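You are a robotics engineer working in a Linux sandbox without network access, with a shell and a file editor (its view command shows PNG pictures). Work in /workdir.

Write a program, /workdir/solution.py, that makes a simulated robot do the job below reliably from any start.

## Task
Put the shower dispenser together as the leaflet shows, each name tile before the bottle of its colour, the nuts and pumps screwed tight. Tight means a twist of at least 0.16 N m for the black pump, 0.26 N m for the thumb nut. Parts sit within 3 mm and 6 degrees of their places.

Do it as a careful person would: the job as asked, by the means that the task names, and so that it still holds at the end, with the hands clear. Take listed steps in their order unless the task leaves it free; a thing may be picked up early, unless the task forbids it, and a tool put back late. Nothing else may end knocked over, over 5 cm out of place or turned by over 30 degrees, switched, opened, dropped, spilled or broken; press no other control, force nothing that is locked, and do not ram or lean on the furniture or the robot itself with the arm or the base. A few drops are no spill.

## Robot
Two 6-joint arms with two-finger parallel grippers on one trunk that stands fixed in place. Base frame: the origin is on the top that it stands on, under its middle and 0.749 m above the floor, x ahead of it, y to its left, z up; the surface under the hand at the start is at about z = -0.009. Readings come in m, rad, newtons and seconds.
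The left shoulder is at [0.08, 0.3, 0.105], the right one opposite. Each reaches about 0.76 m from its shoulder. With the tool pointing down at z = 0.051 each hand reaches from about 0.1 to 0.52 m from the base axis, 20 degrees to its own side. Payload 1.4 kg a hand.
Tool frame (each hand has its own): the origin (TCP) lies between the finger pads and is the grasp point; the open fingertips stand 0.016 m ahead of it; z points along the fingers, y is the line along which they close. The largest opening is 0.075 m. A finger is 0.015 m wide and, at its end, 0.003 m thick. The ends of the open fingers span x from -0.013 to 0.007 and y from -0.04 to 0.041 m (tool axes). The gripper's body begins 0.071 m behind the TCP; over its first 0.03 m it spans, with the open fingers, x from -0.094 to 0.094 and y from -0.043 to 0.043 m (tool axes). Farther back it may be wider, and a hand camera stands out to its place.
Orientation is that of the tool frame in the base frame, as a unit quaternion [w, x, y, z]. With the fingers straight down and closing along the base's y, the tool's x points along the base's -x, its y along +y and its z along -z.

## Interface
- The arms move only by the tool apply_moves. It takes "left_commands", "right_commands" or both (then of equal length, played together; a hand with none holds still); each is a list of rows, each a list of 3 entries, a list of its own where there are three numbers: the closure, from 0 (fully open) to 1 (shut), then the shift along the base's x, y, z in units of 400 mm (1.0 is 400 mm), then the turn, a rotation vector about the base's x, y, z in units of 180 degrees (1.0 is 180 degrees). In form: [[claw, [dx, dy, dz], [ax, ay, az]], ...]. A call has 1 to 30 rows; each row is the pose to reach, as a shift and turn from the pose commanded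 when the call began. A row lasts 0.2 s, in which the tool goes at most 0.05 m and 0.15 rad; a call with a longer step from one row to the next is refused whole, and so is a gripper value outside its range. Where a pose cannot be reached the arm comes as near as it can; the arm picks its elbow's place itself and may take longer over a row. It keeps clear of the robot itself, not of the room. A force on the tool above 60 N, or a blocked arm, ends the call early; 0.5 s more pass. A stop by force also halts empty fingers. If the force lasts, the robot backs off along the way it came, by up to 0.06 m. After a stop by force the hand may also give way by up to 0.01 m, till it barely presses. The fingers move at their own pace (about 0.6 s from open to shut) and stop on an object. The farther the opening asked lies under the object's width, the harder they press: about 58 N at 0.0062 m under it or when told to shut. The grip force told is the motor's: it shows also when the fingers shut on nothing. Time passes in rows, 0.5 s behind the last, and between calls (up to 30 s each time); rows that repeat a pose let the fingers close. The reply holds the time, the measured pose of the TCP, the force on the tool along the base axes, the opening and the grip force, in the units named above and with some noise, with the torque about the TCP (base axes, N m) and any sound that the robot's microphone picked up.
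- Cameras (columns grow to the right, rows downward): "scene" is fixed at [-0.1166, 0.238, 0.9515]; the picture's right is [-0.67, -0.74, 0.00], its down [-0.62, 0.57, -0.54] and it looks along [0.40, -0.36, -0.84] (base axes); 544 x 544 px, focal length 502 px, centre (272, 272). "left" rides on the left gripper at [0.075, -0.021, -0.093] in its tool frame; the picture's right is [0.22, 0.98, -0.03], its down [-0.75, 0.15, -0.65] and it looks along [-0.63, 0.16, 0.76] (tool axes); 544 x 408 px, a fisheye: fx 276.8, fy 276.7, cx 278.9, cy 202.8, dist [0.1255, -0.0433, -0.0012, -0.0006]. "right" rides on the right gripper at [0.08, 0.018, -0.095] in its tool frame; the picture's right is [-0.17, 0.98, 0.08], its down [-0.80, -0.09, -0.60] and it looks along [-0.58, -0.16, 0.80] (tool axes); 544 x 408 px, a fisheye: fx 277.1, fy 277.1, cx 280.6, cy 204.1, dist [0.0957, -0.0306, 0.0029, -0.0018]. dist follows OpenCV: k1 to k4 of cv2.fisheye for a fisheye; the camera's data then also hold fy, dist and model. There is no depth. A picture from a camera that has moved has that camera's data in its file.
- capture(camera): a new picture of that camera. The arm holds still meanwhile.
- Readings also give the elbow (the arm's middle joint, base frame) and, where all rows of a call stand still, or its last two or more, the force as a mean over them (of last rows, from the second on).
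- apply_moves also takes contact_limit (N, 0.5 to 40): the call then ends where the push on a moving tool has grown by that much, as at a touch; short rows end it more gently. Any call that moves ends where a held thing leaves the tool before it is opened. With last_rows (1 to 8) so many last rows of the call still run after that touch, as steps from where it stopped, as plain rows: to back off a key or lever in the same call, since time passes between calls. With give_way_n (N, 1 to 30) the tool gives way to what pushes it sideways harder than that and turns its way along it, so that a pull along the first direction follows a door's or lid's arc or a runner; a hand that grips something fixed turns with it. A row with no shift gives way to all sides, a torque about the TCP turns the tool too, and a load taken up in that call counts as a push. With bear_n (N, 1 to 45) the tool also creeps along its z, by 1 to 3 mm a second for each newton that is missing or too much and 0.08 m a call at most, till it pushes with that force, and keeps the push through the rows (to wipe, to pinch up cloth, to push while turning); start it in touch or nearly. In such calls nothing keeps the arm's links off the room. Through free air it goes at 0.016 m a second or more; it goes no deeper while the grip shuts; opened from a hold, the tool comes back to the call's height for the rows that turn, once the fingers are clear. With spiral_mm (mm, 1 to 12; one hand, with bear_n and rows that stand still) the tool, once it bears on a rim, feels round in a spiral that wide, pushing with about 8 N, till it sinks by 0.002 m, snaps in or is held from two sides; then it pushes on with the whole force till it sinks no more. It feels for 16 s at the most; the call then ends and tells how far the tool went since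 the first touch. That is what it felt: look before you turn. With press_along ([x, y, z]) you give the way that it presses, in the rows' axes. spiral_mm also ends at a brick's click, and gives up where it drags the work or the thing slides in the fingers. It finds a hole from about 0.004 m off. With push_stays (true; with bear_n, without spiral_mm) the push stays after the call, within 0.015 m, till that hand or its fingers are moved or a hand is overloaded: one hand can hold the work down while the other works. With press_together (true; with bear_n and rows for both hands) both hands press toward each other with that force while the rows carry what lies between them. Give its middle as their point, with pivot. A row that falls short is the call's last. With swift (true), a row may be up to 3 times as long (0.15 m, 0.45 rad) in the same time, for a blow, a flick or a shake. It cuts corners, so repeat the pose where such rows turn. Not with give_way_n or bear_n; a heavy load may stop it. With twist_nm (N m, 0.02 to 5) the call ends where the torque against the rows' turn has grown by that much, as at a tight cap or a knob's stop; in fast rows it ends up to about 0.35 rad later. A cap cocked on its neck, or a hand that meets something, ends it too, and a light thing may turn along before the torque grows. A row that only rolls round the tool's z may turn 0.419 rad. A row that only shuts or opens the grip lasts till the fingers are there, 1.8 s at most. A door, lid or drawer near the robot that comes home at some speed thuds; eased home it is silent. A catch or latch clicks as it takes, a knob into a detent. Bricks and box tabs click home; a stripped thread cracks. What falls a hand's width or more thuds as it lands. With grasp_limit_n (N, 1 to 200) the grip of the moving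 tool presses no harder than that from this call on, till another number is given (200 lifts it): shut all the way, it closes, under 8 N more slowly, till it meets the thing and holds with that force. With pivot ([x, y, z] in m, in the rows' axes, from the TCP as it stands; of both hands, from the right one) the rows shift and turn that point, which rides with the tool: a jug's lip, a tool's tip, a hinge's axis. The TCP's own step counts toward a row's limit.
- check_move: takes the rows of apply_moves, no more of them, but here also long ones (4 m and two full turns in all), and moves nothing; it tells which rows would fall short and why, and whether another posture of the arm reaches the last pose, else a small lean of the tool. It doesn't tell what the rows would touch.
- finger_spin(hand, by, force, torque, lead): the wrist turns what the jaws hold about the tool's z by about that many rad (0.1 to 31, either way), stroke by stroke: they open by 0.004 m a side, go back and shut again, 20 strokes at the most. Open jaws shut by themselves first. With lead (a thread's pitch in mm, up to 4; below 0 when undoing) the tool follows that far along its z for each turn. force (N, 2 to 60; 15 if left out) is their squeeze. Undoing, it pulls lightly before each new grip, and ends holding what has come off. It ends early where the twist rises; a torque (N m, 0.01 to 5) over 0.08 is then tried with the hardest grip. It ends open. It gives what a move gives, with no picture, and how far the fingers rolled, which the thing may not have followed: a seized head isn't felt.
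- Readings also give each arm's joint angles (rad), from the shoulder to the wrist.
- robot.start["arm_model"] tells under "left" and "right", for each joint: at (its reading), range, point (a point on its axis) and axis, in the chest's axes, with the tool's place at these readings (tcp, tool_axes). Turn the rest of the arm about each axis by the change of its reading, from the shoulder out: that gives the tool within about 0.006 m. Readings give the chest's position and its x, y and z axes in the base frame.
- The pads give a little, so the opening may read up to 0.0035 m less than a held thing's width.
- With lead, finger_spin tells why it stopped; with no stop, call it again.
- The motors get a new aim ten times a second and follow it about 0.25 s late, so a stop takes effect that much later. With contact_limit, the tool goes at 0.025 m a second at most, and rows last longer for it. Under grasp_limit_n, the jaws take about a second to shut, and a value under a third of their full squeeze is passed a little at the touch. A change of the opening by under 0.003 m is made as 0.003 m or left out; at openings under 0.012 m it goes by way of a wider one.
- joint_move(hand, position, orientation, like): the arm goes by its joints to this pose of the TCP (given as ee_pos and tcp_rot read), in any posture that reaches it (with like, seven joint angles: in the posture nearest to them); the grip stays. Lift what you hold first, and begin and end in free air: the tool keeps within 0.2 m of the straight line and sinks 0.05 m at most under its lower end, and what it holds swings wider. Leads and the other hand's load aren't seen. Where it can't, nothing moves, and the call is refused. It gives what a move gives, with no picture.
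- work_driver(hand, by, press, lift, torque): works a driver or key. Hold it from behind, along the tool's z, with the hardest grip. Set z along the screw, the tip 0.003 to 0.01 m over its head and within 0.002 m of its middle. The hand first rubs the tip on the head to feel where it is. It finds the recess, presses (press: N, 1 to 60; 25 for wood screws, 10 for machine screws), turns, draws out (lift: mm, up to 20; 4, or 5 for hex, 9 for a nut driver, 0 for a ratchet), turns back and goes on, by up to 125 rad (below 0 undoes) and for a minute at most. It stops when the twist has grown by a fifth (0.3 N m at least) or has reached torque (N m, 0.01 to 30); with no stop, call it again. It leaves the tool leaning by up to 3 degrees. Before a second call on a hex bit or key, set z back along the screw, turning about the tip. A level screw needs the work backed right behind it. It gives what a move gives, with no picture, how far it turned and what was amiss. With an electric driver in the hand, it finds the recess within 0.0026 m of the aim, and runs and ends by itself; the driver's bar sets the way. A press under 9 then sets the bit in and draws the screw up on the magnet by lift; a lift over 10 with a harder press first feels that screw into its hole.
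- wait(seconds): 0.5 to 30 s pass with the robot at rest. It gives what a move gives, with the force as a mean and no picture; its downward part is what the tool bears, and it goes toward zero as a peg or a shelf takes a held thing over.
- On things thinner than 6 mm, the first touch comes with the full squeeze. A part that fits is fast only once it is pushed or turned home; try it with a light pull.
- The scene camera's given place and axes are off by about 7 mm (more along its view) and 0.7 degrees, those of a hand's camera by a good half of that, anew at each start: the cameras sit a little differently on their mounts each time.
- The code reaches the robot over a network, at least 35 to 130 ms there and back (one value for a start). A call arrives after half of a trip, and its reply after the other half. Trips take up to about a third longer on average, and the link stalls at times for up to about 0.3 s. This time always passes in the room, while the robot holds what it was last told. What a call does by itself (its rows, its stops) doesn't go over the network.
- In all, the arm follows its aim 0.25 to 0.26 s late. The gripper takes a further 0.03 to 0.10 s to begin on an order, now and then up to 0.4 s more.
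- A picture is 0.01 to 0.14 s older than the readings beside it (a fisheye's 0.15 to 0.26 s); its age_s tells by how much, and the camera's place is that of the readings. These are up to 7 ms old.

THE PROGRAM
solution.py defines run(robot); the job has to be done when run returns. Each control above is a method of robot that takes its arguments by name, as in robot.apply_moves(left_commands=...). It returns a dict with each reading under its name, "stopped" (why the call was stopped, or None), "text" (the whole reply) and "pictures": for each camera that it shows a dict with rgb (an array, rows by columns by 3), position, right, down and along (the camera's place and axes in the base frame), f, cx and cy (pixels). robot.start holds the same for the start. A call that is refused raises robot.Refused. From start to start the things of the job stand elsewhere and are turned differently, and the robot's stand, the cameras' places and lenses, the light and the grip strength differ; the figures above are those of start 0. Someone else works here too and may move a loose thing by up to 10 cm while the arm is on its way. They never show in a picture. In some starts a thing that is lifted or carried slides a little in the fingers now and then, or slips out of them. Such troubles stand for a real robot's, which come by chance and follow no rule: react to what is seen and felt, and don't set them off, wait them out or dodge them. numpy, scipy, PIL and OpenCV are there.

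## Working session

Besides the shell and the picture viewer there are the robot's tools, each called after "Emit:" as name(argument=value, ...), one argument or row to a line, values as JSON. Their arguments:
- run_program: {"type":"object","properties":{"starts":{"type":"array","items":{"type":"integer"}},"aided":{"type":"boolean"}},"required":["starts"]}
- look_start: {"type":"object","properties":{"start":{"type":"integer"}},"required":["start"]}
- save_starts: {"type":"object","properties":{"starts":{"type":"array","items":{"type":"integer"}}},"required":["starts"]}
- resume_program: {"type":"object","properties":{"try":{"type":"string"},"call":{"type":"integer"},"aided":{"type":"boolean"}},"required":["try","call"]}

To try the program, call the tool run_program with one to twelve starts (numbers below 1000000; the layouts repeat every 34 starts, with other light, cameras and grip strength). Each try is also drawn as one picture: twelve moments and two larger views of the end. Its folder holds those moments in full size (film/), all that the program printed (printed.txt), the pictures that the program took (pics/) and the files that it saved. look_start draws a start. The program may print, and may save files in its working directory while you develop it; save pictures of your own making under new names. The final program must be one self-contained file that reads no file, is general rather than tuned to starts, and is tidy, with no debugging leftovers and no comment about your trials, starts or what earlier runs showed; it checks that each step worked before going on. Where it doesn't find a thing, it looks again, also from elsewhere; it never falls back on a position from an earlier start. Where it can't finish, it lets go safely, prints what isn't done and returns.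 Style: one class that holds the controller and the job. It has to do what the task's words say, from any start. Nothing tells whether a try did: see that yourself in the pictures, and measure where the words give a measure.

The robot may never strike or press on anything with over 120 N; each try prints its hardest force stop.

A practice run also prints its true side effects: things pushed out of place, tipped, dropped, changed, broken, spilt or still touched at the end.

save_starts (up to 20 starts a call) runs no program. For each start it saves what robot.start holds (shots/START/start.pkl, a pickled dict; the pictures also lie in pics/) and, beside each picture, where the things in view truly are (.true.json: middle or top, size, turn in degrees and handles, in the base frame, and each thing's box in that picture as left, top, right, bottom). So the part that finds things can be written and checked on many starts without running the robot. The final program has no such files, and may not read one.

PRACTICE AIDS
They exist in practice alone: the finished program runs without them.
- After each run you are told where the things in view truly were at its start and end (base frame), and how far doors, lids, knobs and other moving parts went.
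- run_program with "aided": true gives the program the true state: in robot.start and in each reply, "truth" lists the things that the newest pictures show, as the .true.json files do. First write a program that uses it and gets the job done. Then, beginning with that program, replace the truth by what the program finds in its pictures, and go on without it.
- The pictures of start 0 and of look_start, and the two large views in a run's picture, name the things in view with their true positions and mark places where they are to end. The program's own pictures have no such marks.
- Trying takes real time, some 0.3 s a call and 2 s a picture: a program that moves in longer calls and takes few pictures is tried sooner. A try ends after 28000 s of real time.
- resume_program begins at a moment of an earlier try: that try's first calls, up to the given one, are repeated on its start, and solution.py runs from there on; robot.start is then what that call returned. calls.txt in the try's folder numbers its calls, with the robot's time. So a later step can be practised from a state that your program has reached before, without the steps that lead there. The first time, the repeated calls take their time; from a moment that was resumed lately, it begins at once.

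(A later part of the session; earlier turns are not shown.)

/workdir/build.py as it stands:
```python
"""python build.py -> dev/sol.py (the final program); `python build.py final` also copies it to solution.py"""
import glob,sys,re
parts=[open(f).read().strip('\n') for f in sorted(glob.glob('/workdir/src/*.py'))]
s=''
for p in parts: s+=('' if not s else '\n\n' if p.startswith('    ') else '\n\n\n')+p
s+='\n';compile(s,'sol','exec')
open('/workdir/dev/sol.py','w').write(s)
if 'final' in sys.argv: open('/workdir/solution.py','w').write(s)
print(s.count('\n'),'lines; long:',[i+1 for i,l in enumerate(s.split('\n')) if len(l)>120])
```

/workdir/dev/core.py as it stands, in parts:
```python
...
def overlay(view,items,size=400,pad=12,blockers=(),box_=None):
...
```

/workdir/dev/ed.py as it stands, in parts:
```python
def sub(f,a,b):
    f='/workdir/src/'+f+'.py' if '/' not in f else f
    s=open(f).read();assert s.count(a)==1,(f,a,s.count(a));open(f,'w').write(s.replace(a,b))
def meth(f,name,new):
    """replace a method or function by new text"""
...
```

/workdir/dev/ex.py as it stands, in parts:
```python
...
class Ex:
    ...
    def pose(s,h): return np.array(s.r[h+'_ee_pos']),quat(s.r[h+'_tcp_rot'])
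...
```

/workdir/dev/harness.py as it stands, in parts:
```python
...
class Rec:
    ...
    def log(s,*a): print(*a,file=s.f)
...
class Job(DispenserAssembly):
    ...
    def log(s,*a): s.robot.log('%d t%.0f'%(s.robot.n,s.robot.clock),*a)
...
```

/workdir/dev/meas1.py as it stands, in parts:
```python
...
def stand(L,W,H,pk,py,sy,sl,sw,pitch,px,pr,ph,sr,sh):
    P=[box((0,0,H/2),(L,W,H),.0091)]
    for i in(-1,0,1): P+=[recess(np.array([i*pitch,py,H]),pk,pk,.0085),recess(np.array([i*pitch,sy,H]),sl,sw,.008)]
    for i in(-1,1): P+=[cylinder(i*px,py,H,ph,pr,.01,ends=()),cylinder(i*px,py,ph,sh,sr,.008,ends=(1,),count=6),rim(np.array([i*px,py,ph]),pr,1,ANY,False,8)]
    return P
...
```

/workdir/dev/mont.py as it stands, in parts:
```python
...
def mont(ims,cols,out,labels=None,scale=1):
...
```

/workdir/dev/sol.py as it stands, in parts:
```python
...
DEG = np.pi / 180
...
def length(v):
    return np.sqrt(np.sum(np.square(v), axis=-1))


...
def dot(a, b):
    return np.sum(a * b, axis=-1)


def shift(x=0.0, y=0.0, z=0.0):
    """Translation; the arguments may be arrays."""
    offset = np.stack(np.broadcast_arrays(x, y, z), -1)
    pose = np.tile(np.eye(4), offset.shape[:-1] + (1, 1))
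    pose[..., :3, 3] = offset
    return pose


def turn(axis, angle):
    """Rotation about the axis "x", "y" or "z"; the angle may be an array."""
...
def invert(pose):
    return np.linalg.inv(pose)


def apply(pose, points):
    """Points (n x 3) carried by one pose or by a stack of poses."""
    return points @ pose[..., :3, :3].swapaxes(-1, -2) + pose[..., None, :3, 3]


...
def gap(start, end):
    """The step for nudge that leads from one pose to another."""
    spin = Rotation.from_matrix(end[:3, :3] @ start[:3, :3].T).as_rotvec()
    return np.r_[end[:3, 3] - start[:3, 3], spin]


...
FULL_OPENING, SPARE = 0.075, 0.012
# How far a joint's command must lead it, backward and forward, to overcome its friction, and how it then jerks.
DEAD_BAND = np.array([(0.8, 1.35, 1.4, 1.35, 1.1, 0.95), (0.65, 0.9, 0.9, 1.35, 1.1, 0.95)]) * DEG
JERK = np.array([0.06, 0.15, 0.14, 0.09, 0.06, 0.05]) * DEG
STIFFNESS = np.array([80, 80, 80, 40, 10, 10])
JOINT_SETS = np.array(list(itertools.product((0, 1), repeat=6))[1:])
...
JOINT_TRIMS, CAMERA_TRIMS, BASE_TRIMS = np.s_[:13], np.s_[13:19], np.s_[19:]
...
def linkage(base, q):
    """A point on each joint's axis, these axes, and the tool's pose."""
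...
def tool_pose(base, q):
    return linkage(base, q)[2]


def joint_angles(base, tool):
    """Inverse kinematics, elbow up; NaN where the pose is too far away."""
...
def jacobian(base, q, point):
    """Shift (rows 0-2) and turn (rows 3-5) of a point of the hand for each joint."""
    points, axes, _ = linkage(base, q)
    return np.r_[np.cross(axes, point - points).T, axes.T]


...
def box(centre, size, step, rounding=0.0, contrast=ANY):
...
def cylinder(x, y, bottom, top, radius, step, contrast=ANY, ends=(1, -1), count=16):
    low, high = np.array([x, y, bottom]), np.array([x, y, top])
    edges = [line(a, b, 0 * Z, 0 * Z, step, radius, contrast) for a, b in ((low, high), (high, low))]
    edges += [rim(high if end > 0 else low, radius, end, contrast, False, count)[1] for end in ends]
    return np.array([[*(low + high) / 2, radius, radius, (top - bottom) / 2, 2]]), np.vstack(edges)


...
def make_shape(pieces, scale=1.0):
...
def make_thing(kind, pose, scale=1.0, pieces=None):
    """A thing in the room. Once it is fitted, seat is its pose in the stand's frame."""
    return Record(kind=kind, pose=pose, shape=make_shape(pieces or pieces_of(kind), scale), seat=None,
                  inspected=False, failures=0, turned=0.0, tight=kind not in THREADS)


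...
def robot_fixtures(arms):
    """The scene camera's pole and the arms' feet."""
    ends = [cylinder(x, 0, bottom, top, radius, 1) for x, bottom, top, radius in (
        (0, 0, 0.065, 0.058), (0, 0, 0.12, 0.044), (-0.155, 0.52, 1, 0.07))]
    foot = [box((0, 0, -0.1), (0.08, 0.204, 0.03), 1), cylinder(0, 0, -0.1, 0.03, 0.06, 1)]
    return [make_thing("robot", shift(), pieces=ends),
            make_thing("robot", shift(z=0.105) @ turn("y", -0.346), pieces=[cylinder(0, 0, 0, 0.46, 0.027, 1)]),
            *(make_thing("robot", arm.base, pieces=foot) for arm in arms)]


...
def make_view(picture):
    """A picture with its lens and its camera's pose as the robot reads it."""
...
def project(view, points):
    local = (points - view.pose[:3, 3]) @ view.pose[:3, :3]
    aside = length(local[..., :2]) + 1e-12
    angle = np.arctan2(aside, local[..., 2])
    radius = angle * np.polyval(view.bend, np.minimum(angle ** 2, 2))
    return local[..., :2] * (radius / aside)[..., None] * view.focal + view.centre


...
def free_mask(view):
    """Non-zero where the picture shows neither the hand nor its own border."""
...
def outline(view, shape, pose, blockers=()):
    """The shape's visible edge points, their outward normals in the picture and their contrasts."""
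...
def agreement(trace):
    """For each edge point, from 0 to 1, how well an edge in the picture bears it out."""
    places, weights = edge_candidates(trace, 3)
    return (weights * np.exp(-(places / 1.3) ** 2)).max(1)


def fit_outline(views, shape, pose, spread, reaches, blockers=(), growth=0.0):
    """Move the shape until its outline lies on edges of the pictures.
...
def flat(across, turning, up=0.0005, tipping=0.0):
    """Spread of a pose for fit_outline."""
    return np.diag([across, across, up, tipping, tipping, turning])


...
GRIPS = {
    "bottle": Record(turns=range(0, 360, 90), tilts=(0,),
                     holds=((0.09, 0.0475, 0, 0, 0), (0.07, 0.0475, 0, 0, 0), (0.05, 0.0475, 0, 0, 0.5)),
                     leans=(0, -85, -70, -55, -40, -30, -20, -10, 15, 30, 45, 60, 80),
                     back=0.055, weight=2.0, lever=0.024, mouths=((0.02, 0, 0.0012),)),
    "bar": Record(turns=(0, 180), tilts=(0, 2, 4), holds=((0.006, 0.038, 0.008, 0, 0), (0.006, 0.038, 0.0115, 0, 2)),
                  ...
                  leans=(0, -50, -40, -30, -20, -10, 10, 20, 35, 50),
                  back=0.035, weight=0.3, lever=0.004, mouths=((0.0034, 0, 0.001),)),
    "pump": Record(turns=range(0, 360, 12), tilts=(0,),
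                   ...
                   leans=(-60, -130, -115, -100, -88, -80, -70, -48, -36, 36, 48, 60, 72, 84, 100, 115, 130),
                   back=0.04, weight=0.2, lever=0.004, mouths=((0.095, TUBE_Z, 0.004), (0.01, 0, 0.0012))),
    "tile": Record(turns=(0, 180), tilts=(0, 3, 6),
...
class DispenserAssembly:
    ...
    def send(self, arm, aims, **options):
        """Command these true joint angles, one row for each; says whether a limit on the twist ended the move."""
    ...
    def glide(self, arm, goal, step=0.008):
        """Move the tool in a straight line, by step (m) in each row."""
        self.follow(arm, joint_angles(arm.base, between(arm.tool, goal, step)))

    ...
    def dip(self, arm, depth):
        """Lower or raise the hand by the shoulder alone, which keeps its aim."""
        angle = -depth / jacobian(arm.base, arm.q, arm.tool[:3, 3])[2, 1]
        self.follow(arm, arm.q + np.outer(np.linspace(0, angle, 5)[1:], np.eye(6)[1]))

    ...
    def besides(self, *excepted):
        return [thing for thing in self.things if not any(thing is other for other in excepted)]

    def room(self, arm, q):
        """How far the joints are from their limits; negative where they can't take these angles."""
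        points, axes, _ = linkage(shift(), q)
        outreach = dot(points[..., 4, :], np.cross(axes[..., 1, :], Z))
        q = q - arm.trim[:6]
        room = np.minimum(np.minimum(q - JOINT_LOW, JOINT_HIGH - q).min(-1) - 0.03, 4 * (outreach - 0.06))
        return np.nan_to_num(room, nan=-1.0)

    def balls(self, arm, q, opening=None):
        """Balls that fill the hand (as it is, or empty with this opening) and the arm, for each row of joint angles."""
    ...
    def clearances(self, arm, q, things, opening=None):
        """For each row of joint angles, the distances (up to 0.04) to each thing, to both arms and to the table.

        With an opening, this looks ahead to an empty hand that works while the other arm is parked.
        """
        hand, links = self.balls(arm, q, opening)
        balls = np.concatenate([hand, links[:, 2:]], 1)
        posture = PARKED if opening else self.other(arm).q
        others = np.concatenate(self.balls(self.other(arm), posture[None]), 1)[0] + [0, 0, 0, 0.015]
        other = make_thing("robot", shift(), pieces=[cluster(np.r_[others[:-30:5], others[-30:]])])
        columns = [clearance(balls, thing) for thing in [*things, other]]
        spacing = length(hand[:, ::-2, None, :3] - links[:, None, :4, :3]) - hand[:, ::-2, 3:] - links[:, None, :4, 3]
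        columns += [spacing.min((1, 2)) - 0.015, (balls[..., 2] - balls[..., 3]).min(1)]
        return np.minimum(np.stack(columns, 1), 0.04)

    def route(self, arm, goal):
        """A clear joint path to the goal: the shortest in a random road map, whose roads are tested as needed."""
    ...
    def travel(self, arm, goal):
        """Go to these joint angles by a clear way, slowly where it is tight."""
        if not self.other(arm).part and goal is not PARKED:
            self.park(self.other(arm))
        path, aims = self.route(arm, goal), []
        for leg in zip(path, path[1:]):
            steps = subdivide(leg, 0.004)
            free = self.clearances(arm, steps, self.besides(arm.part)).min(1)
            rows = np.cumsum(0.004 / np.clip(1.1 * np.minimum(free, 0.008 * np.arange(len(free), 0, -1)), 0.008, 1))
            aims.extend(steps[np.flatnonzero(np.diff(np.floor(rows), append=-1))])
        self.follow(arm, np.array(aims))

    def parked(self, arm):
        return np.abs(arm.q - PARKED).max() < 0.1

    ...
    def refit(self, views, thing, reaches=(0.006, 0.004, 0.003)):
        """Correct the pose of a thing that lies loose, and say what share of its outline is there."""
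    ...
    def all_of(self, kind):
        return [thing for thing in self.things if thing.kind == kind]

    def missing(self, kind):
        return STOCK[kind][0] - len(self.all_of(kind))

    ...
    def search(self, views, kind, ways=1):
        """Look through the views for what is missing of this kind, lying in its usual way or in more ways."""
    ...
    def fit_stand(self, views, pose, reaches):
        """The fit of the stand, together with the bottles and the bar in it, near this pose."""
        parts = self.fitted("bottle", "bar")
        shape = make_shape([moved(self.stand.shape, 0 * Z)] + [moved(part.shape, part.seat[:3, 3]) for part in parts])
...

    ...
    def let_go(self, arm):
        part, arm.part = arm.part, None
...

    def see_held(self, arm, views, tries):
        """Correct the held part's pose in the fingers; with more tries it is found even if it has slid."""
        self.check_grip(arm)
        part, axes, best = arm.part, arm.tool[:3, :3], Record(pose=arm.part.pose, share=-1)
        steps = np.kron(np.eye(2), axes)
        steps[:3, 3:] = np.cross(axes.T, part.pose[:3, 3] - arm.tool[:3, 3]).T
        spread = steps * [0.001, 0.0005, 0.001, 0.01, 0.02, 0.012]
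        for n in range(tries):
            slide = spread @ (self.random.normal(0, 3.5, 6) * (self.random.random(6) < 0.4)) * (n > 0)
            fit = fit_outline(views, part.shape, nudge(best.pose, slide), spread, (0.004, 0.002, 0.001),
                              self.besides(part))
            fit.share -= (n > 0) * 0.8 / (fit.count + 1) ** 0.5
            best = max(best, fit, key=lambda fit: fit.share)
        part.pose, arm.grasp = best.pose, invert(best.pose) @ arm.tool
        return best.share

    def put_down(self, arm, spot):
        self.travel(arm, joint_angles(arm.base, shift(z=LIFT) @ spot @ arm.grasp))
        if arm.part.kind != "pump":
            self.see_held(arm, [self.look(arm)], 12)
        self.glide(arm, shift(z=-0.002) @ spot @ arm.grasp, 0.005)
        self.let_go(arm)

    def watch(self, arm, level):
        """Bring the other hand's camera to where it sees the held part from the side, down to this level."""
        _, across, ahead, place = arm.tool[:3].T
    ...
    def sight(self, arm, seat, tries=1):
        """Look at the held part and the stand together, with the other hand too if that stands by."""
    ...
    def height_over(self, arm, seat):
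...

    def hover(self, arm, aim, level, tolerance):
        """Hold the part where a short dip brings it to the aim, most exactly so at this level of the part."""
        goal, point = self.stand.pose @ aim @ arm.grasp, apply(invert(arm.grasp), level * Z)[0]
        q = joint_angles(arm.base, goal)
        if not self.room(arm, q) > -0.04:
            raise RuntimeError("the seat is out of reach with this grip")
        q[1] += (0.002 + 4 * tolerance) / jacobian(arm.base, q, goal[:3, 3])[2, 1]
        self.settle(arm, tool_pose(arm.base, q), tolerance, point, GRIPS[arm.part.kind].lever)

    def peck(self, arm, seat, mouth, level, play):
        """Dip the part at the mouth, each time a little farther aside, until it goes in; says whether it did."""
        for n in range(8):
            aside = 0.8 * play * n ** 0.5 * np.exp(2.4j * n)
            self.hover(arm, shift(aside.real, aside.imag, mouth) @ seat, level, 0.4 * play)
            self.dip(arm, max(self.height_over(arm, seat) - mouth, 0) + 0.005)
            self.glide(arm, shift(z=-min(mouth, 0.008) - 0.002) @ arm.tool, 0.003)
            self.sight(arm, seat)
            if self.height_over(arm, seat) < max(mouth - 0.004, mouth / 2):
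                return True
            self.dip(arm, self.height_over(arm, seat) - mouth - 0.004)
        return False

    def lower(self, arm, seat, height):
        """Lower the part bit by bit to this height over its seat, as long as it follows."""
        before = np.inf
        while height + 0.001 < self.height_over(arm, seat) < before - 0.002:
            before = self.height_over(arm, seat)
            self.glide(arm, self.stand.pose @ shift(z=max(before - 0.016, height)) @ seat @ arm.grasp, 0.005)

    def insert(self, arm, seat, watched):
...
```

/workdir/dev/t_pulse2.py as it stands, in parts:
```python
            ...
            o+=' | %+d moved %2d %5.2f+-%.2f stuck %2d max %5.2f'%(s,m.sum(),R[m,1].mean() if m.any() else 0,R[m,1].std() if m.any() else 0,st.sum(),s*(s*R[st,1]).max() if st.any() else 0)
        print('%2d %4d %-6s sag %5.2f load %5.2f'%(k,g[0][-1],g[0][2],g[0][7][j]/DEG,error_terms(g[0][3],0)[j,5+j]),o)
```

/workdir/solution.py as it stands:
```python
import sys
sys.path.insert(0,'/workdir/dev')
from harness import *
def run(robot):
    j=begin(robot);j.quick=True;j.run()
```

```bash
cd /workdir && grep -c "left the tool" runs/0{29,33,34}_*/log.txt | grep -v ":0"; grep -h "left the tool" runs/0{29,33,34}_*/log.txt | grep MISHAP | cut -c1-60; grep -h " width " runs/0{29,33,34}_*/log.txt | wc -l;  grep -h "TAKE" runs/0{29,33,34}_*/log.txt | wc -l; cat > dev/t_x.py <<'E'
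import glob,re,numpy as np,collections
D=collections.defaultdict(list)
for f in glob.glob('/workdir/runs/0[23]*/log.txt'):
    if int(f.split('runs/')[1][:3])<29: continue
    for l in open(f):
        m=re.search(r'refit(\d) (\w+) (\d\.\d+).*true off (\d+) tilt (\d+)/(\d+)',l)
        if m: D[m[2],m[1],int(m[4])<11 and abs(int(m[5])-int(m[6]))<20].append(float(m[3]))
for k in sorted(D): print(k,len(D[k]),np.sort(D[k])[:10] if k[2] else np.sort(D[k])[::-1][:10],np.median(D[k]))
E
python dev/t_x.py
```

```text
runs/029_start6/log.txt:2
runs/029_start8/log.txt:2
runs/034_start16/log.txt:2
1370 t2326 MISHAP pump stopped in row 5 (left hand): the hel
1289 t2350 MISHAP pump stopped in row 2 (right hand): the he
1425 t2697 MISHAP tile stopped in row 16 (left hand): the he
351
232
('bar', '1', True) 24 [0.37 0.51 0.51 0.56 0.6  0.6  0.64 0.64 0.65 0.67] 0.69
('bar', '3', False) 20 [0.69 0.68 0.67 0.67 0.55 0.55 0.49 0.47 0.44 0.44] 0.43
('bar', '3', True) 29 [0.15 0.18 0.28 0.5  0.57 0.59 0.59 0.64 0.66 0.68] 0.7
('bottle', '1', False) 12 [0.83 0.81 0.79 0.76 0.73 0.71 0.7  0.69 0.67 0.66] 0.705
('bottle', '1', True) 101 [0.44 0.46 0.55 0.58 0.6  0.6  0.61 0.61 0.62 0.64] 0.72
('bottle', '3', False) 47 [0.83 0.76 0.75 0.73 0.69 0.65 0.65 0.64 0.63 0.62] 0.17
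('bottle', '3', True) 122 [0.36 0.36 0.38 0.4  0.41 0.46 0.46 0.5  0.5  0.51] 0.675
('nut', '1', False) 2 [0.62 0.33] 0.475
('nut', '1', True) 28 [0.22 0.33 0.51 0.6  0.61 0.62 0.63 0.64 0.66 0.67] 0.71
('nut', '3', False) 6 [0.6  0.51 0.15 0.12 0.11 0.03] 0.135
('nut', '3', True) 35 [0.34 0.42 0.44 0.45 0.48 0.51 0.53 0.53 0.56 0.56] 0.62
('pump', '1', False) 1 [0.] 0.0
('pump', '1', True) 42 [0.36 0.38 0.4  0.45 0.46 0.46 0.47 0.49 0.49 0.5 ] 0.545
('pump', '3', False) 30 [0.54 0.33 0.32 0.32 0.31 0.3  0.3  0.3  0.28 0.28] 0.24
('pump', '3', True) 61 [0.   0.14 0.23 0.24 0.25 0.38 0.38 0.41 0.41 0.42] 0.54
('tile', '1', False) 2 [0.43 0.16] 0.295
('tile', '1', True) 6 [0.4  0.59 0.62 0.63 0.64 0.83] 0.625
('tile', '3', False) 3 [0.35 0.32 0.27] 0.32
('tile', '3', True) 6 [0.36 0.58 0.61 0.63 0.64 0.69] 0.62
```

```bash
cd /workdir && cat dev/ed.py; cat src/20_shapes.py | sed -n '1,200p'; grep -n "dead_band\|lead_for\|def make_arm" -n src/*.py; sed -n '/def make_arm/,/^def [a-z_]*(/p' src/35_calibration.py; ls runs/034_start16/pics | tail -3; ls runs/029_start6/pics | wc -l; cat runs/034_start16/pics/$(ls runs/034_start16/pics | grep json | tail -1) | head -c 700
```

```text
def sub(f,a,b):
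    f='/workdir/src/'+f+'.py' if '/' not in f else f
    s=open(f).read();assert s.count(a)==1,(f,a,s.count(a));open(f,'w').write(s.replace(a,b))
def meth(f,name,new):
    """replace a method or function by new text"""
    import re
    f='/workdir/src/'+f+'.py' if '/' not in f else f
    s=open(f).read();m=re.search(r'^( *)def %s\('%name,s,re.M);assert m,name
    e=re.search(r'^ {0,%d}\S'%len(m.group(1)),s[m.end():].split('\n',1)[1],re.M)
    end=len(s) if not e else s.index('\n',m.end())+1+e.start()
    old=s[m.start():end];tail=old[len(old.rstrip('\n')):]
    open(f,'w').write(s[:m.start()]+(new.strip('\n')+tail if new else '')+s[end:])
# ---------------------------------------------------------------- shapes
# A piece is a pair (solids, edges).
# A solid is a row: centre, half sizes, and 0 for a box, 2 for a cylinder along z or 3 for a ball.
# An edge sample is a row: point, tangent (anticlockwise round its face), normal of
# its face, normal of the face beyond, rounding radius, and the colour weights by
# which the inside stands out from the outside (zero if that isn't known).

ANY, DARK, LIGHT, YELLOW = (0, 0, 0), (-0.58, -0.58, -0.58), (0.58, 0.58, 0.58), (0.7, 0.35, -1.05)


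def edge_rows(points, tangent, face, beyond, rounding, contrast):
    columns = [np.broadcast_to(c, points.shape) for c in (points, tangent, face, beyond)]
    return np.c_[np.hstack(columns), np.full(len(points), rounding), np.broadcast_to(contrast, points.shape)]


def line(start, end, face, beyond, step, rounding=0.0, contrast=ANY):
    start, end = np.asarray(start, float), np.asarray(end, float)
    count = max(1, round(length(end - start) / step))
    points = start + (np.arange(count)[:, None] + 0.5) / count * (end - start)
    return edge_rows(points, unit(end - start), face, beyond, rounding, contrast)


def rim(centre, radius, facing=1, contrast=DARK, flat=True, count=16):
    """A circle that faces up or down: a hole in a face (flat) or a cylinder's end."""
    radial = turn("z", np.arange(count) * 2 * np.pi / count)[:, :3, 0]
    points, face, tangent = centre + radius * radial, facing * Z, np.cross(facing * Z, radial)
    edges = edge_rows(points, tangent, face, face if flat else radial, 0, contrast)
    if not flat:
        edges = np.r_[edges, edge_rows(points, -tangent, radial, face, 0, contrast)]
    return np.zeros((0, 7)), edges


def recess(centre, size_x, size_y, step, contrast=DARK):
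    """The rim of a rectangular recess in a face that looks up."""
    corners = centre + np.array([(1, 1, 0), (-1, 1, 0), (-1, -1, 0), (1, -1, 0)]) * [size_x / 2, size_y / 2, 0]
    return np.zeros((0, 7)), np.vstack([line(corners[i - 1], corners[i], Z, Z, step, 0, contrast) for i in range(4)])


def box(centre, size, step, rounding=0.0, contrast=ANY):
    half = np.array(size) / 2
    edges = []
    for face, beyond in itertools.permutations([X, Y, Z, -X, -Y, -Z], 2):
        along = np.cross(face, beyond) * (half - rounding)
        if along.any():
            middle = centre + (face + beyond) * (half - rounding)
            edges.append(line(middle - along, middle + along, face, beyond, step, rounding, contrast))
    return np.array([[*centre, *half, 0]]), np.vstack(edges)


def cylinder(x, y, bottom, top, radius, step, contrast=ANY, ends=(1, -1), count=16):
    low, high = np.array([x, y, bottom]), np.array([x, y, top])
    edges = [line(a, b, 0 * Z, 0 * Z, step, radius, contrast) for a, b in ((low, high), (high, low))]
    edges += [rim(high if end > 0 else low, radius, end, contrast, False, count)[1] for end in ends]
    return np.array([[*(low + high) / 2, radius, radius, (top - bottom) / 2, 2]]), np.vstack(edges)


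def cluster(balls):
    return np.c_[balls[:, [0, 1, 2, 3, 3, 3]], np.full(len(balls), 3)], np.zeros((0, 16))


def make_shape(pieces, scale=1.0):
    solids, edges = (np.vstack(rows) for rows in zip(*pieces))
    solids[:, :6] *= scale
    edges[:, [0, 1, 2, 12]] *= scale
    low, high = (solids[:, :3] - solids[:, 3:6]).min(0), (solids[:, :3] + solids[:, 3:6]).max(0)
    return Record(solids=solids, edges=edges, low=low, high=high, centre=(low + high) / 2,
                  radius=length(high - low) / 2)


def moved(shape, offset):
    """The shape as a piece of a larger one."""
    return shape.solids + np.r_[offset, np.zeros(4)], shape.edges + np.r_[offset, np.zeros(13)]


def centre_of(thing):
    return thing.pose[:3, :3] @ thing.shape.centre + thing.pose[:3, 3]


def corners_of(thing):
    """The eight corners of each of the thing's solids."""
    signs = np.array(grid(*[(-1, 1)] * 3)).T
    return apply(thing.pose, thing.shape.solids[:, None, :3] + signs * thing.shape.solids[:, None, 3:6])


def distance_to(solids, points):
    """Signed distance of points from the solids."""
    nearest = np.full(len(points), np.inf)
    for solid in solids:
        outside, curved = np.abs(points - solid[:3]) - solid[3:6], int(solid[6])
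        if curved:
            outside = np.c_[length(points[:, :curved] - solid[:curved]) - solid[3], outside[:, curved:]]
        nearest = np.minimum(nearest, length(np.maximum(outside, 0)) + np.minimum(outside.max(1), 0))
    return nearest


def clearance(balls, thing):
    """For each row of balls (x, y, z, radius), its distance from the thing, if that is under 0.04."""
    shape, distance = thing.shape, np.full(balls.shape[:2], 0.04)
    local = (balls[..., :3] - thing.pose[:3, 3]) @ thing.pose[:3, :3]
    outside = np.abs(local - shape.centre) - (shape.high - shape.centre)
    near = np.maximum(np.maximum(outside[..., 0], outside[..., 1]), outside[..., 2]) < balls[..., 3] + 0.04
    if near.any():
        distance[near] = distance_to(shape.solids, local[near]) - balls[near, 3]
    return distance.min(1)


def hidden_by(shape, pose, eye, points, margin):
    """Which points the shape, grown by the margin, hides from the eye."""
    origin = (eye - pose[:3, 3]) @ pose[:3, :3] - shape.solids[:, :3]
    ray = ((points - eye) @ pose[:3, :3] + 1e-9)[:, None]
    half = np.maximum(shape.solids[:, 3:6] + margin, 1e-4)
    middle, spread = -origin / ray, np.abs(half / ray)
    enter, leave = (middle - spread).max(-1), (middle + spread).min(-1)
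    square = dot(ray[..., :2], ray[..., :2])
    middle = -dot(ray[..., :2], origin[:, :2]) / square
    spread = middle ** 2 - (dot(origin[:, :2], origin[:, :2]) - half[:, 0] ** 2) / square
    spread = np.where(shape.solids[:, 6] > 0, np.sqrt(np.maximum(spread, 0)), np.inf)
    enter, leave = np.maximum(enter, middle - spread), np.minimum(leave, middle + spread)
    reached = np.minimum(leave, enter + 5 * max(margin, 0) / length(ray))
    return ((enter < leave) & (leave > 0) & (reached < 1)).any(1)
src/10_arm.py:80:def lead_for(arm, ways):
src/10_arm.py:82:    return ways * np.where(ways > 0, arm.dead_band[1], arm.dead_band[0])
src/35_calibration.py:95:def make_arm(start, name, side):
src/35_calibration.py:100:                 dead_band=DEAD_BAND, trail=[], part=None, grasp=None, width=0.0)
src/50_motion.py:76:        leading = aims + 0.85 * lead_for(arm, np.tanh(np.diff([arm.q, *aims], axis=0) * len(aims) / 0.004))
src/50_motion.py:102:            push = step + np.clip(0.2 * step, -0.003, 0.003) + lead_for(arm, np.sign(step))
src/50_motion.py:105:            arm.dead_band = np.clip(arm.dead_band + 0.25 * lack, 0.6 * DEAD_BAND, 1.4 * DEAD_BAND)
src/70_handling.py:185:        lead = 0.8 * lead_for(arm, np.tanh(np.diff(aims, axis=0) / 0.0033))
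def make_arm(start, name, side):
    base = shift(0.06, 0.3 * side, 0.105)
    reading = read_joints(start, name, side)
    arm = Record(name=name, side=side, stated_base=base, reading=reading, command=reading, heading=0.0, closure=0.0,
                 stated_camera=invert(tool_pose(base, reading)) @ make_view(start["pictures"][name]).pose,
                 dead_band=DEAD_BAND, trail=[], part=None, grasp=None, width=0.0)
    set_trim(arm, TRIM_MEAN)
    return arm


def calibrate(arms, views, reaches):
998_right.png
999_left.json
999_left.png
0
{"position": [0.231, 0.4101, 0.2687], "right": [-0.7109, -0.6922, -0.1243], "down": [-0.4972, 0.6197, -0.6073], "along": [0.4974, -0.3699, -0.7847], "f": 270.9, "cx": 275.1, "cy": 200.6, "fy": 270.8, "dist": [0.1495, -0.0426, 0.005, -0.0007], "model": "fisheye", "age_s": 0.175}ls: cannot access 'runs/029_start6/pics': No such file or directory
```

```bash
cd /workdir/dev && cp -r ../src /workdir/data/src_034 && cat > e.py <<'E'
from ed import *
sub('10_arm','''# How far a joint's command must lead it, backward and forward, to overcome its friction, and how it then jerks.
DEAD_BAND = np.array([(0.8, 1.35, 1.4, 1.35, 1.1, 0.95), (0.65, 0.9, 0.9, 1.35, 1.1, 0.95)]) * DEG
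JERK = np.array([0.06, 0.15, 0.14, 0.09, 0.06, 0.05]) * DEG
''','''# How far a joint's command must lead it, backward and forward, to overcome its friction; what share of its load
# adds to that friction; and by what share of the lead the joint jerks when it comes free.
DEAD_BAND = np.array([(0.8, 0.85, 0.85, 1.35, 0.95, 0.95), (0.65, 0.4, 0.45, 1.3, 0.95, 0.95)]) * DEG
LOAD_FRICTION = np.array([[0.175], [0.125]])
JERK = np.array([0.08, 0.14, 0.12, 0.07, 0.06, 0.05])
''')
meth('10_arm','error_terms','''
def load_on(q):
    """The torque that the arm's weight puts on each joint."""
    points, axes, tool = linkage(shift(), q)
    masses = np.array([1.47, 0.98, 0.47, 0.4, 0.7])
    centres = np.array([points[1:3].mean(0), points[2:4].mean(0), points[4], points[4] + 0.036 * tool[:3, 2],
                        points[4] + tool[:3, :3] @ [0.005, 0, 0.07]])
    return 9.81 * masses @ np.tril(dot(np.cross(axes, Z), centres[:, None] - points), 1)


def error_terms(q, heading):
    """Matrix from the joint trims to the true joint angles less the readings."""
    load = load_on(q)
    play = np.diag([-heading, 0, 0, np.tanh(load[3] / 0.1), np.tanh(load[4] / 0.1), 0])
    return np.c_[np.eye(6), np.diag(load)[:, 1:5], play[:, [0, 3, 4]]]
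''')
meth('10_arm','lead_for','''
def lead_for(arm, q, ways):
    """What to add to the command of joints that are to move in these ways (from -1 to 1), for rows of angles."""
    bands = DEAD_BAND + arm.drag + [LOAD_FRICTION * np.abs(load_on(row)) / STIFFNESS for row in q]
    return ways * np.where(ways > 0, bands[:, 1], bands[:, 0])
''')
sub('35_calibration','dead_band=DEAD_BAND','drag=0.0')
sub('50_motion','''        leading = aims + 0.85 * lead_for(arm, np.tanh(''','''        leading = aims + 0.88 * lead_for(arm, aims, np.tanh(''')
sub('70_handling','lead_for(arm, np.tanh','lead_for(arm, aims[1:], np.tanh')
meth('50_motion','settle','''
    def settle(self, arm, goal, tolerance=0.001, point=0 * Z, weights=np.diag([1, 1, 0.5, 0.03, 0.03, 0.03])):
        """Coax a few joints at a time through their friction until this point of the tool is where it should be.

        What the friction turns out to be beyond the expected is kept as the arm's drag.
        """
        goal = goal @ shift(*point)
        choices = weights @ jacobian(arm.base, arm.q, goal[:3, 3]) * JOINT_SETS[:, None]
        for _ in range(9):
            miss, start = weights @ gap(arm.tool @ shift(*point), goal), arm.q
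            if np.abs(miss).max() < tolerance:
                return
            steps = np.linalg.pinv(choices) @ miss * JOINT_SETS
            leads = lead_for(arm, [start], np.sign(steps))
            doubts = JERK * np.abs(leads) + 0.1 * np.abs(steps)
            left = np.c_[dot(choices, steps[:, None]) - miss, length(choices * doubts[:, None])]
            best = (length(left) + (self.room(arm, start + steps) < min(self.room(arm, start), -0.005) - 1e-4)).argmin()
            step = steps[best] / max(1, length(steps[best]) / 0.08)
            self.send(arm, [start + step + np.clip(0.2 * step, -0.002, 0.002) + leads[best]] * 3 + [start + step])
            made = (arm.q - start) * np.sign(step)
            lack = np.clip(0.6 * (np.abs(step) - made), -0.008, 0.008) + 0.0015 * (made < 0.0015)
            arm.drag = np.clip(arm.drag + lack * [step < 0, step > 0], -0.5 * DEAD_BAND, 0.025)
        arm.drag = 0.5 * arm.drag
''')
sub('55_paths','''        path, aims = self.route(arm, goal), []
''','''        arm.drag, arm.goal = 0.0, goal
        path, aims = self.route(arm, goal), []
'''.replace("arm.drag, arm.goal = 0.0, goal\n        path, aims = self.route(arm, goal), []","path, aims, arm.drag = self.route(arm, goal), [], 0.0"))
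sub('55_paths','''        columns += [spacing.min((1, 2)) - 0.015, (balls[..., 2] - balls[..., 3]).min(1)]
''','''        table = 0.12 * (self.missing("bottle") > 0)
        columns += [spacing.min((1, 2)) - 0.015, (balls[..., 2] - balls[..., 3]).min(1) - table]
''')
sub('55_paths','''        With an opening, this looks ahead to an empty hand that works while the other arm is parked.
''','''        With an opening, this looks ahead to an empty hand that works while the other arm is parked.
        While a bottle is unaccounted for, the table counts as that high.
''')
meth('70_handling','hover','''
    def hover(self, arm, aim, level, tolerance):
        """Hold the part where a short dip brings it to the aim, most exactly so at this level of the part.

        What the shoulder alone can make good counts little.
        """
        goal, point = self.stand.pose @ aim @ arm.grasp, apply(invert(arm.grasp), level * Z)[0]
        q = joint_angles(arm.base, goal)
        if not self.room(arm, q) > -0.04:
            raise RuntimeError("the seat is out of reach with this grip")
        sweep = jacobian(arm.base, q, apply(goal, point)[0])[:3, 1]
        q[1] += (0.002 + 4 * tolerance) / sweep[2]
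        weights = np.diag([1, 1, 0.25, 0.02, 0.02, GRIPS[arm.part.kind].lever])
        weights[:2, 2] = -sweep[:2] / sweep[2]
        self.settle(arm, tool_pose(arm.base, q), tolerance, point, weights)
''')
meth('70_handling','peck','''
    def peck(self, arm, seat, mouth, level, play):
        """Dip the part at the mouth, each time a little farther aside, until it goes in; says whether it did."""
        top, inside = mouth, max(mouth - 0.004, mouth / 2)
        for n in range(8):
            aside = 0.8 * play * n ** 0.5 * np.exp(2.4j * n)
            self.hover(arm, shift(aside.real, aside.imag, top) @ seat, level, 0.4 * play)
            self.dip(arm, max(self.height_over(arm, seat) - mouth, 0) + 0.004)
            for _ in range(2):
                before = self.height_over(arm, seat)
                self.glide(arm, shift(z=-min(mouth, 0.007) - 0.002) @ arm.tool, 0.003)
                if not inside - 0.002 < self.height_over(arm, seat) < before - 0.003:
                    break
            self.sight(arm, seat)
            if self.height_over(arm, seat) < inside:
                return True
            top = np.clip(self.height_over(arm, seat), mouth, mouth + 0.004)
            self.dip(arm, self.height_over(arm, seat) - top - 0.004)
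        return False
''')
sub('70_handling','''        spread = steps * [0.001, 0.0005, 0.001, 0.01, 0.02, 0.012]
''','''        wobble = 0.01 * (part.kind != "bottle" or len(views) > 1)
        spread = steps * [0.001, 0.0005, 0.001, wobble, 0.02, wobble]
''')
sub('70_handling','''        self.glide(arm, shift(z=-0.002) @ spot @ arm.grasp, 0.005)
        self.let_go(arm)
''','''        self.glide(arm, shift(z=-0.002) @ spot @ arm.grasp, 0.005)
        self.settle(arm, shift(z=-0.002) @ spot @ arm.grasp, 0.002)
        self.let_go(arm)
        part.pose = spot
''')
sub('70_handling','''    def put_down(self, arm, spot):
''','''    def put_down(self, arm, spot):
        part = arm.part
''')
sub('70_handling','''        if arm.part.kind != "pump":
            self.see_held''','''        if part.kind != "pump":
            self.see_held''')
sub('45_grips','weight=2.0','weight=0.8')
sub('45_grips','weight=0.3, lever=0.004','weight=0.3, lever=0.007')
sub('45_grips','weight=0.2, lever=0.004','weight=0.3, lever=0.01')
sub('45_grips','15, 30, 45, 60, 80)','15, 30, 45, 60, 70, 80)')
sub('25_parts','''    foot = [box((0, 0, -0.1), (0.08, 0.204, 0.03), 1), cylinder(0, 0, -0.1, 0.03, 0.06, 1)]''','''    foot = [box((0, 0, -0.1), (0.08, 0.204, 0.03), 1), box((0, 0, -0.08), (0.07, 0.18, 0.064), 1),
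            cylinder(0, 0, -0.1, 0.03, 0.06, 1)]''')
E
python e.py; cd ..; python build.py; cat dev/t_plan.py; sed -n '/def read_joints/,/def make_arm/p' src/35_calibration.py
```

```text
1810 lines; long: []
from worlds import *
def why(j,part,seat):
    G,W,L=grips_of(part,j.scale)
    return ''.join(' %s %s%s'%(nm,pose[:2,3].round(2),[round(float((j.access(a,part,pose@G,W,rise)+L).min()),0) for a in j.arms]) for nm,pose,rise in(('take',part.pose,LIFT),('fit',j.stand.pose@seat,rise_of(part,j.scale))))
if __name__=='__main__':
  for n in map(int,sys.argv[1:]):
    j,T=world(n);o='%2d'%n;t0=time.time();W=''
    for k in SEATS:
        o+=' |'+k[:3]
        for it in range(8):
            if not j.choices(k): break
            m=min((j.plan(p,s) for p,s in j.choices(k)),key=lambda m:m.cost)
            o+=' %s%.0f%s'%(m.arm.name[0],m.cost,'*'*(m.spot is not None))
            if m.cost>25: W+='\n     '+k+why(j,m.part,[s for p,s in j.choices(k) if p is m.part][0])
            if m.spot is None or np.isinf(m.cost):
                o+='/%.0f'%(np.arccos(min(1,m.seat[2,2]))/DEG)*int(m.seat[2,2]<.9999)+'f'*int(m.width<.01);m.part.seat=upright(m.seat);j.set_stand(j.stand.pose)
                if k in THREADS: s=j.plan_stroke(m.part);o+='(%.0f)'%s.cost
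            else: m.part.pose=m.spot
    print(o,'%.0fs'%(time.time()-t0),W,flush=True)
def read_joints(reply, name, side):
    swing, shoulder, _, elbow, pitch, yaw, roll = reply[name + "_joint angles"]
    return np.array([-side * swing, shoulder, elbow, pitch, side * (np.pi / 2 - yaw), -side * roll])


def make_arm(start, name, side):
```

```bash
cd /workdir/dev && cat > offl.py <<'E'
from harness import *
def captures(run):
    C=[int(l.split()[0]) for l in open('/workdir/runs/%s/calls.txt'%run) if 'capture' in l]
    F=sorted(glob.glob('/workdir/runs/%s/pics/*.png'%run),key=lambda f:int(f.split('/')[-1].split('_')[0]))
    return dict(zip(C,F[-len(C):]))
def view_of(j,f,opening=.045):
    p=json.load(open(f[:-3]+'json'));p['rgb']=cv2.imread(f)[...,::-1];arm=j.arms['right' in f]
    v=make_view(p);r=joint_angles(arm.stated_base,v.pose@invert(arm.stated_camera))
    v.arm,v.opening,v.reading=arm,opening,r;v.pose=tool_pose(arm.base,r+error_terms(r,0)@arm.trim[JOINT_TRIMS])@arm.camera
    v.free,v.blockers=free_mask(v),[];return v
E
cat > t_x.py <<'E'
from offl import *
import re
ims=[];lab=[]
for run in('034_start0','034_start16'):
    C=captures(run);j,n,T=load(run+'/ck_*end*')
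    for l in open('/workdir/runs/%s/log.txt'%run):
        m=re.match(r'(\d+) t\d+ SEATED black pump.*foot (\d+) yaw (-?\d+)',l)
        if not m: continue
        V=[view_of(j,C[c]) for c in sorted(C) if c<=int(m[1])][-2:] if 0 else [view_of(j,C[c]) for c in [c for c in sorted(C) if c<=int(m[1])][-2:]]
        p=min(j.all_of('pump'),key=lambda p:sum(length(project(v,p.pose[:3,3])-[272,120]) for v in V))
        for v in V:
            c=project(v,apply(p.pose,.03*Z)[0]);ims.append(overlay(v,[],300,box_=(c-60,c+60)));lab.append(m[1])
mont(ims,6,'/workdir/v/a.jpg',lab,1)
E
python t_x.py
```

```text
(no output)
```

View /workdir/v/a.jpg

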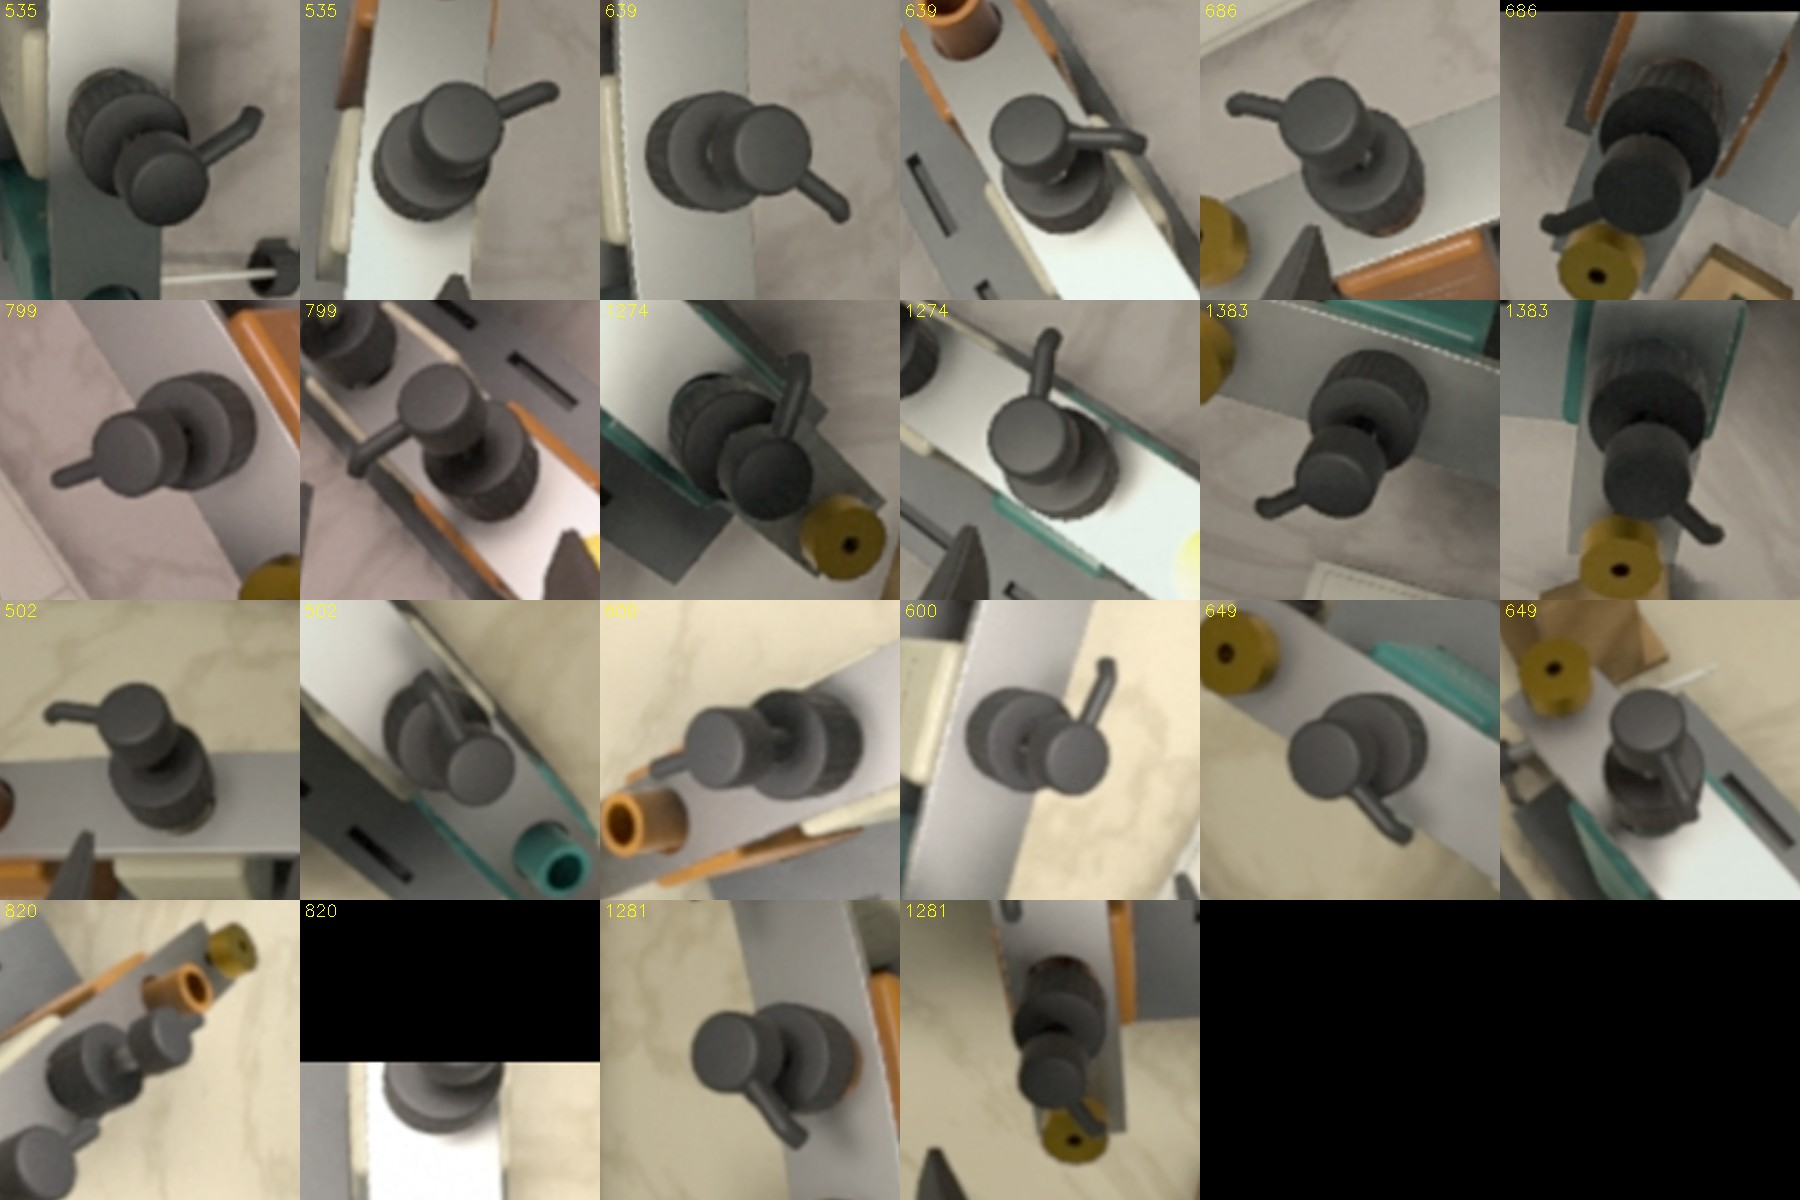

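```bash
cd /workdir/dev && cat > t_x.py <<'E'
from offl import *
import re
cases=[]
for run in('034_start0','034_start16'):
    C=captures(run);j,n,T=load(run+'/ck_*end*')
    for l in open('/workdir/runs/%s/log.txt'%run):
        m=re.match(r'(\d+) t\d+ SEATED black pump.*foot (\d+) yaw (-?\d+)',l)
        if not m or m[1]=='820': continue
        V=[view_of(j,C[c]) for c in [c for c in sorted(C) if c<=int(m[1])][-2:]]
        p=min(j.all_of('pump'),key=lambda p:sum(length(project(v,p.pose[:3,3])-[272,120]) for v in V))
        S=j.fit_stand(V,j.stand.pose,(.006,.003,.002,.001)).pose
        pose=S@shift(*p.seat[:2,3],int(m[2])/1e3-TUBE_Z*j.scale)@turn('z',int(m[3])*DEG)
        cases.append((m[1],V,pose,j.scale,j.besides(p)))
def shape(s,r=.01,z0=.033,z1=.046,nz=.04,nr=.0035,cr=.0155,cz=COLLAR_Z,x1=.03,sr=.0045):
    return make_shape([cylinder(0, 0, 0, cz, cr, 0.004, DARK), cylinder(0, 0, z0, z1, r, 0.004, DARK),
                cylinder(0, 0, cz, z0, sr, 0.014, ends=()),cylinder(0, 0, TUBE_Z, 0, 0.0022, 0.005, ANY, (-1,), 6),
                box(((x1+.008)/2, 0, nz), (x1-.008, 2*nr, 2*nr), 0.003, nr-.0005, DARK)],s)
def score(**k):
    return np.mean([fit_outline(V,shape(s,**k),pose,flat(.002,.05,.002,.01),(.003,.002,.001),B).share for n,V,pose,s,B in cases])
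best=dict(r=.01,z0=.033,z1=.046,nz=.04,nr=.0035,cr=.0155,cz=.019,x1=.03)
for it in range(2):
  for k,d in (('nr',.0003),('nz',.0007),('r',.0003),('z1',.0006),('z0',.0007),('cr',.0002),('cz',.0006),('x1',.0007)):
    S=[score(**{**best,k:best[k]+d*i}) for i in range(-3,4)];best[k]+=d*(np.argmax(S)-3);print(k,round(best[k],4),np.round(S,3))
for n,V,pose,s,B in cases:
  o=n
  for sh in (make_thing('pump',None,s).shape,shape(s,**best)):
    p=fit_outline(V,sh,pose,flat(.002,.0,.002,.01),(.003,.002,.001),B).pose
    sc=np.array([sum((agreement(outline(v,sh,p@turn('z',a*DEG),B))-.25).sum() for v in V) for a in range(-180,180,6)]);a=np.arange(-180,180,6)
    o+=' best %d margin %.1f'%(a[sc.argmax()],sc[abs(a)<20].max()-sc[abs(a)>20].max())
  print(o)
E
python t_x.py
```

```text
Traceback (most recent call last):
  File "/workdir/dev/t_x.py", line 11, in <module>
    S=j.fit_stand(V,j.stand.pose,(.006,.003,.002,.001)).pose
      ~~~~~~~~~~~^^^^^^^^^^^^^^^^^^^^^^^^^^^^^^^^^^^^^^
  File "/workdir/dev/harness.py", line 58, in fit_stand
    r=super().fit_stand(views,*a);s.log('stand%d %.2f n%d'%(len(views),r.share,r.count),fmt(gap(s.stand.pose,r.pose)),'z %.1f'%(r.pose[2,3]*1e3))
                                  ~~~~~^^^^^^^^^^^^^^^^^^^^^^^^^^^^^^^^^^^^^^^^^^^^^^^^^^^^^^^^^^^^^^^^^^^^^^^^^^^^^^^^^^^^^^^^^^^^^^^^^^^^^^^^^^
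  File "/workdir/dev/harness.py", line 32, in log
    def log(s,*a): s.robot.log('%d t%.0f'%(s.robot.n,s.robot.clock),*a)
                   ^^^^^^^^^^^
AttributeError: 'NoneType' object has no attribute 'log'
```

```bash
cd /workdir/dev && cat >> offl.py <<'E'
def plain(ck):
    j,n,T=load(ck);j.__class__=DispenserAssembly
    for a in j.arms: a.drag=0.
    return j,n,T
E
sed -i 's/j,n,T=load(/j,n,T=plain(/' t_x.py; time python t_x.py
```

```text
nr 0.0035 [0.492 0.492 0.492 0.502 0.5   0.499 0.499]
nz 0.0421 [0.502 0.499 0.501 0.502 0.502 0.502 0.502]
r 0.0103 [0.43  0.456 0.482 0.502 0.508 0.49  0.472]
z1 0.0472 [0.507 0.508 0.511 0.508 0.501 0.511 0.508]
z0 0.0309 [0.517 0.512 0.511 0.511 0.501 0.504 0.507]
cr 0.0155 [0.466 0.494 0.511 0.517 0.509 0.489 0.472]
cz 0.019 [0.497 0.501 0.515 0.517 0.515 0.51  0.507]
x1 0.0279 [0.518 0.514 0.516 0.517 0.5   0.501 0.497]
nr 0.0038 [0.521 0.513 0.512 0.518 0.535 0.534 0.529]
nz 0.0421 [0.527 0.53  0.532 0.535 0.533 0.532 0.526]
r 0.0103 [0.463 0.496 0.522 0.535 0.518 0.489 0.455]
z1 0.0472 [0.53  0.533 0.532 0.535 0.529 0.523 0.53 ]
z0 0.0288 [0.542 0.535 0.538 0.535 0.53  0.531 0.532]
cr 0.0155 [0.494 0.52  0.54  0.542 0.533 0.511 0.49 ]
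cz 0.0184 [0.529 0.532 0.544 0.542 0.54  0.537 0.531]
x1 0.0279 [0.54  0.542 0.541 0.544 0.526 0.528 0.526]
535 best -90 margin -7.7 best -90 margin -6.4
639 best -90 margin -6.2 best -84 margin -3.9
686 best -90 margin -7.8 best -96 margin -6.2
799 best -102 margin -3.5 best -84 margin -3.8
1274 best -90 margin -6.3 best -90 margin -4.7
1383 best -90 margin -7.1 best -84 margin -7.0
502 best -78 margin -1.4 best -90 margin -2.7
600 best -90 margin -6.6 best -90 margin -3.0
649 best -90 margin -6.1 best -90 margin -8.0
1281 best -90 margin -9.6 best -90 margin -10.8
real	0m25.156s
user	0m25.052s
sys	0m0.092s
```

```bash
cd /workdir/dev && sed -i "s/turn('z',int(m\[3\])\*DEG)/turn('z',(int(m[3])-90)*DEG)/" t_x.py; time python t_x.py
```

```text
nr 0.0029 [0.605 0.607 0.597 0.593 0.582 0.571 0.565]
nz 0.0414 [0.579 0.586 0.597 0.607 0.619 0.624 0.624]
r 0.0103 [0.55  0.576 0.602 0.624 0.633 0.606 0.577]
z1 0.0448 [0.631 0.635 0.635 0.633 0.616 0.615 0.599]
z0 0.0344 [0.632 0.629 0.633 0.635 0.642 0.646 0.644]
cr 0.0153 [0.615 0.637 0.651 0.646 0.63  0.607 0.58 ]
cz 0.0184 [0.652 0.652 0.655 0.651 0.643 0.637 0.628]
x1 0.03 [0.655 0.653 0.654 0.655 0.647 0.638 0.629]
nr 0.0029 [0.602 0.633 0.655 0.655 0.629 0.609 0.6  ]
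nz 0.0414 [0.636 0.645 0.654 0.655 0.646 0.639 0.62 ]
r 0.0103 [0.571 0.602 0.638 0.655 0.638 0.603 0.564]
z1 0.0448 [0.618 0.635 0.641 0.655 0.653 0.645 0.633]
z0 0.0344 [0.64  0.643 0.648 0.655 0.653 0.654 0.655]
cr 0.0153 [0.586 0.613 0.642 0.655 0.655 0.64  0.615]
cz 0.0184 [0.647 0.652 0.652 0.655 0.651 0.643 0.637]
x1 0.03 [0.655 0.653 0.654 0.655 0.647 0.638 0.629]
535 best 0 margin 7.2 best 0 margin 18.5
639 best 0 margin 5.9 best 0 margin 15.4
686 best 0 margin 5.2 best 0 margin 13.9
799 best -12 margin 2.4 best 0 margin 13.5
1274 best 0 margin 4.5 best 0 margin 13.3
1383 best 0 margin 8.1 best 0 margin 15.3
502 best 0 margin 2.3 best 0 margin 9.6
600 best 0 margin 6.5 best 0 margin 15.9
649 best 0 margin 4.1 best 0 margin 14.3
1281 best 0 margin 7.3 best 0 margin 12.7
real	0m25.050s
user	0m24.957s
sys	0m0.084s
```

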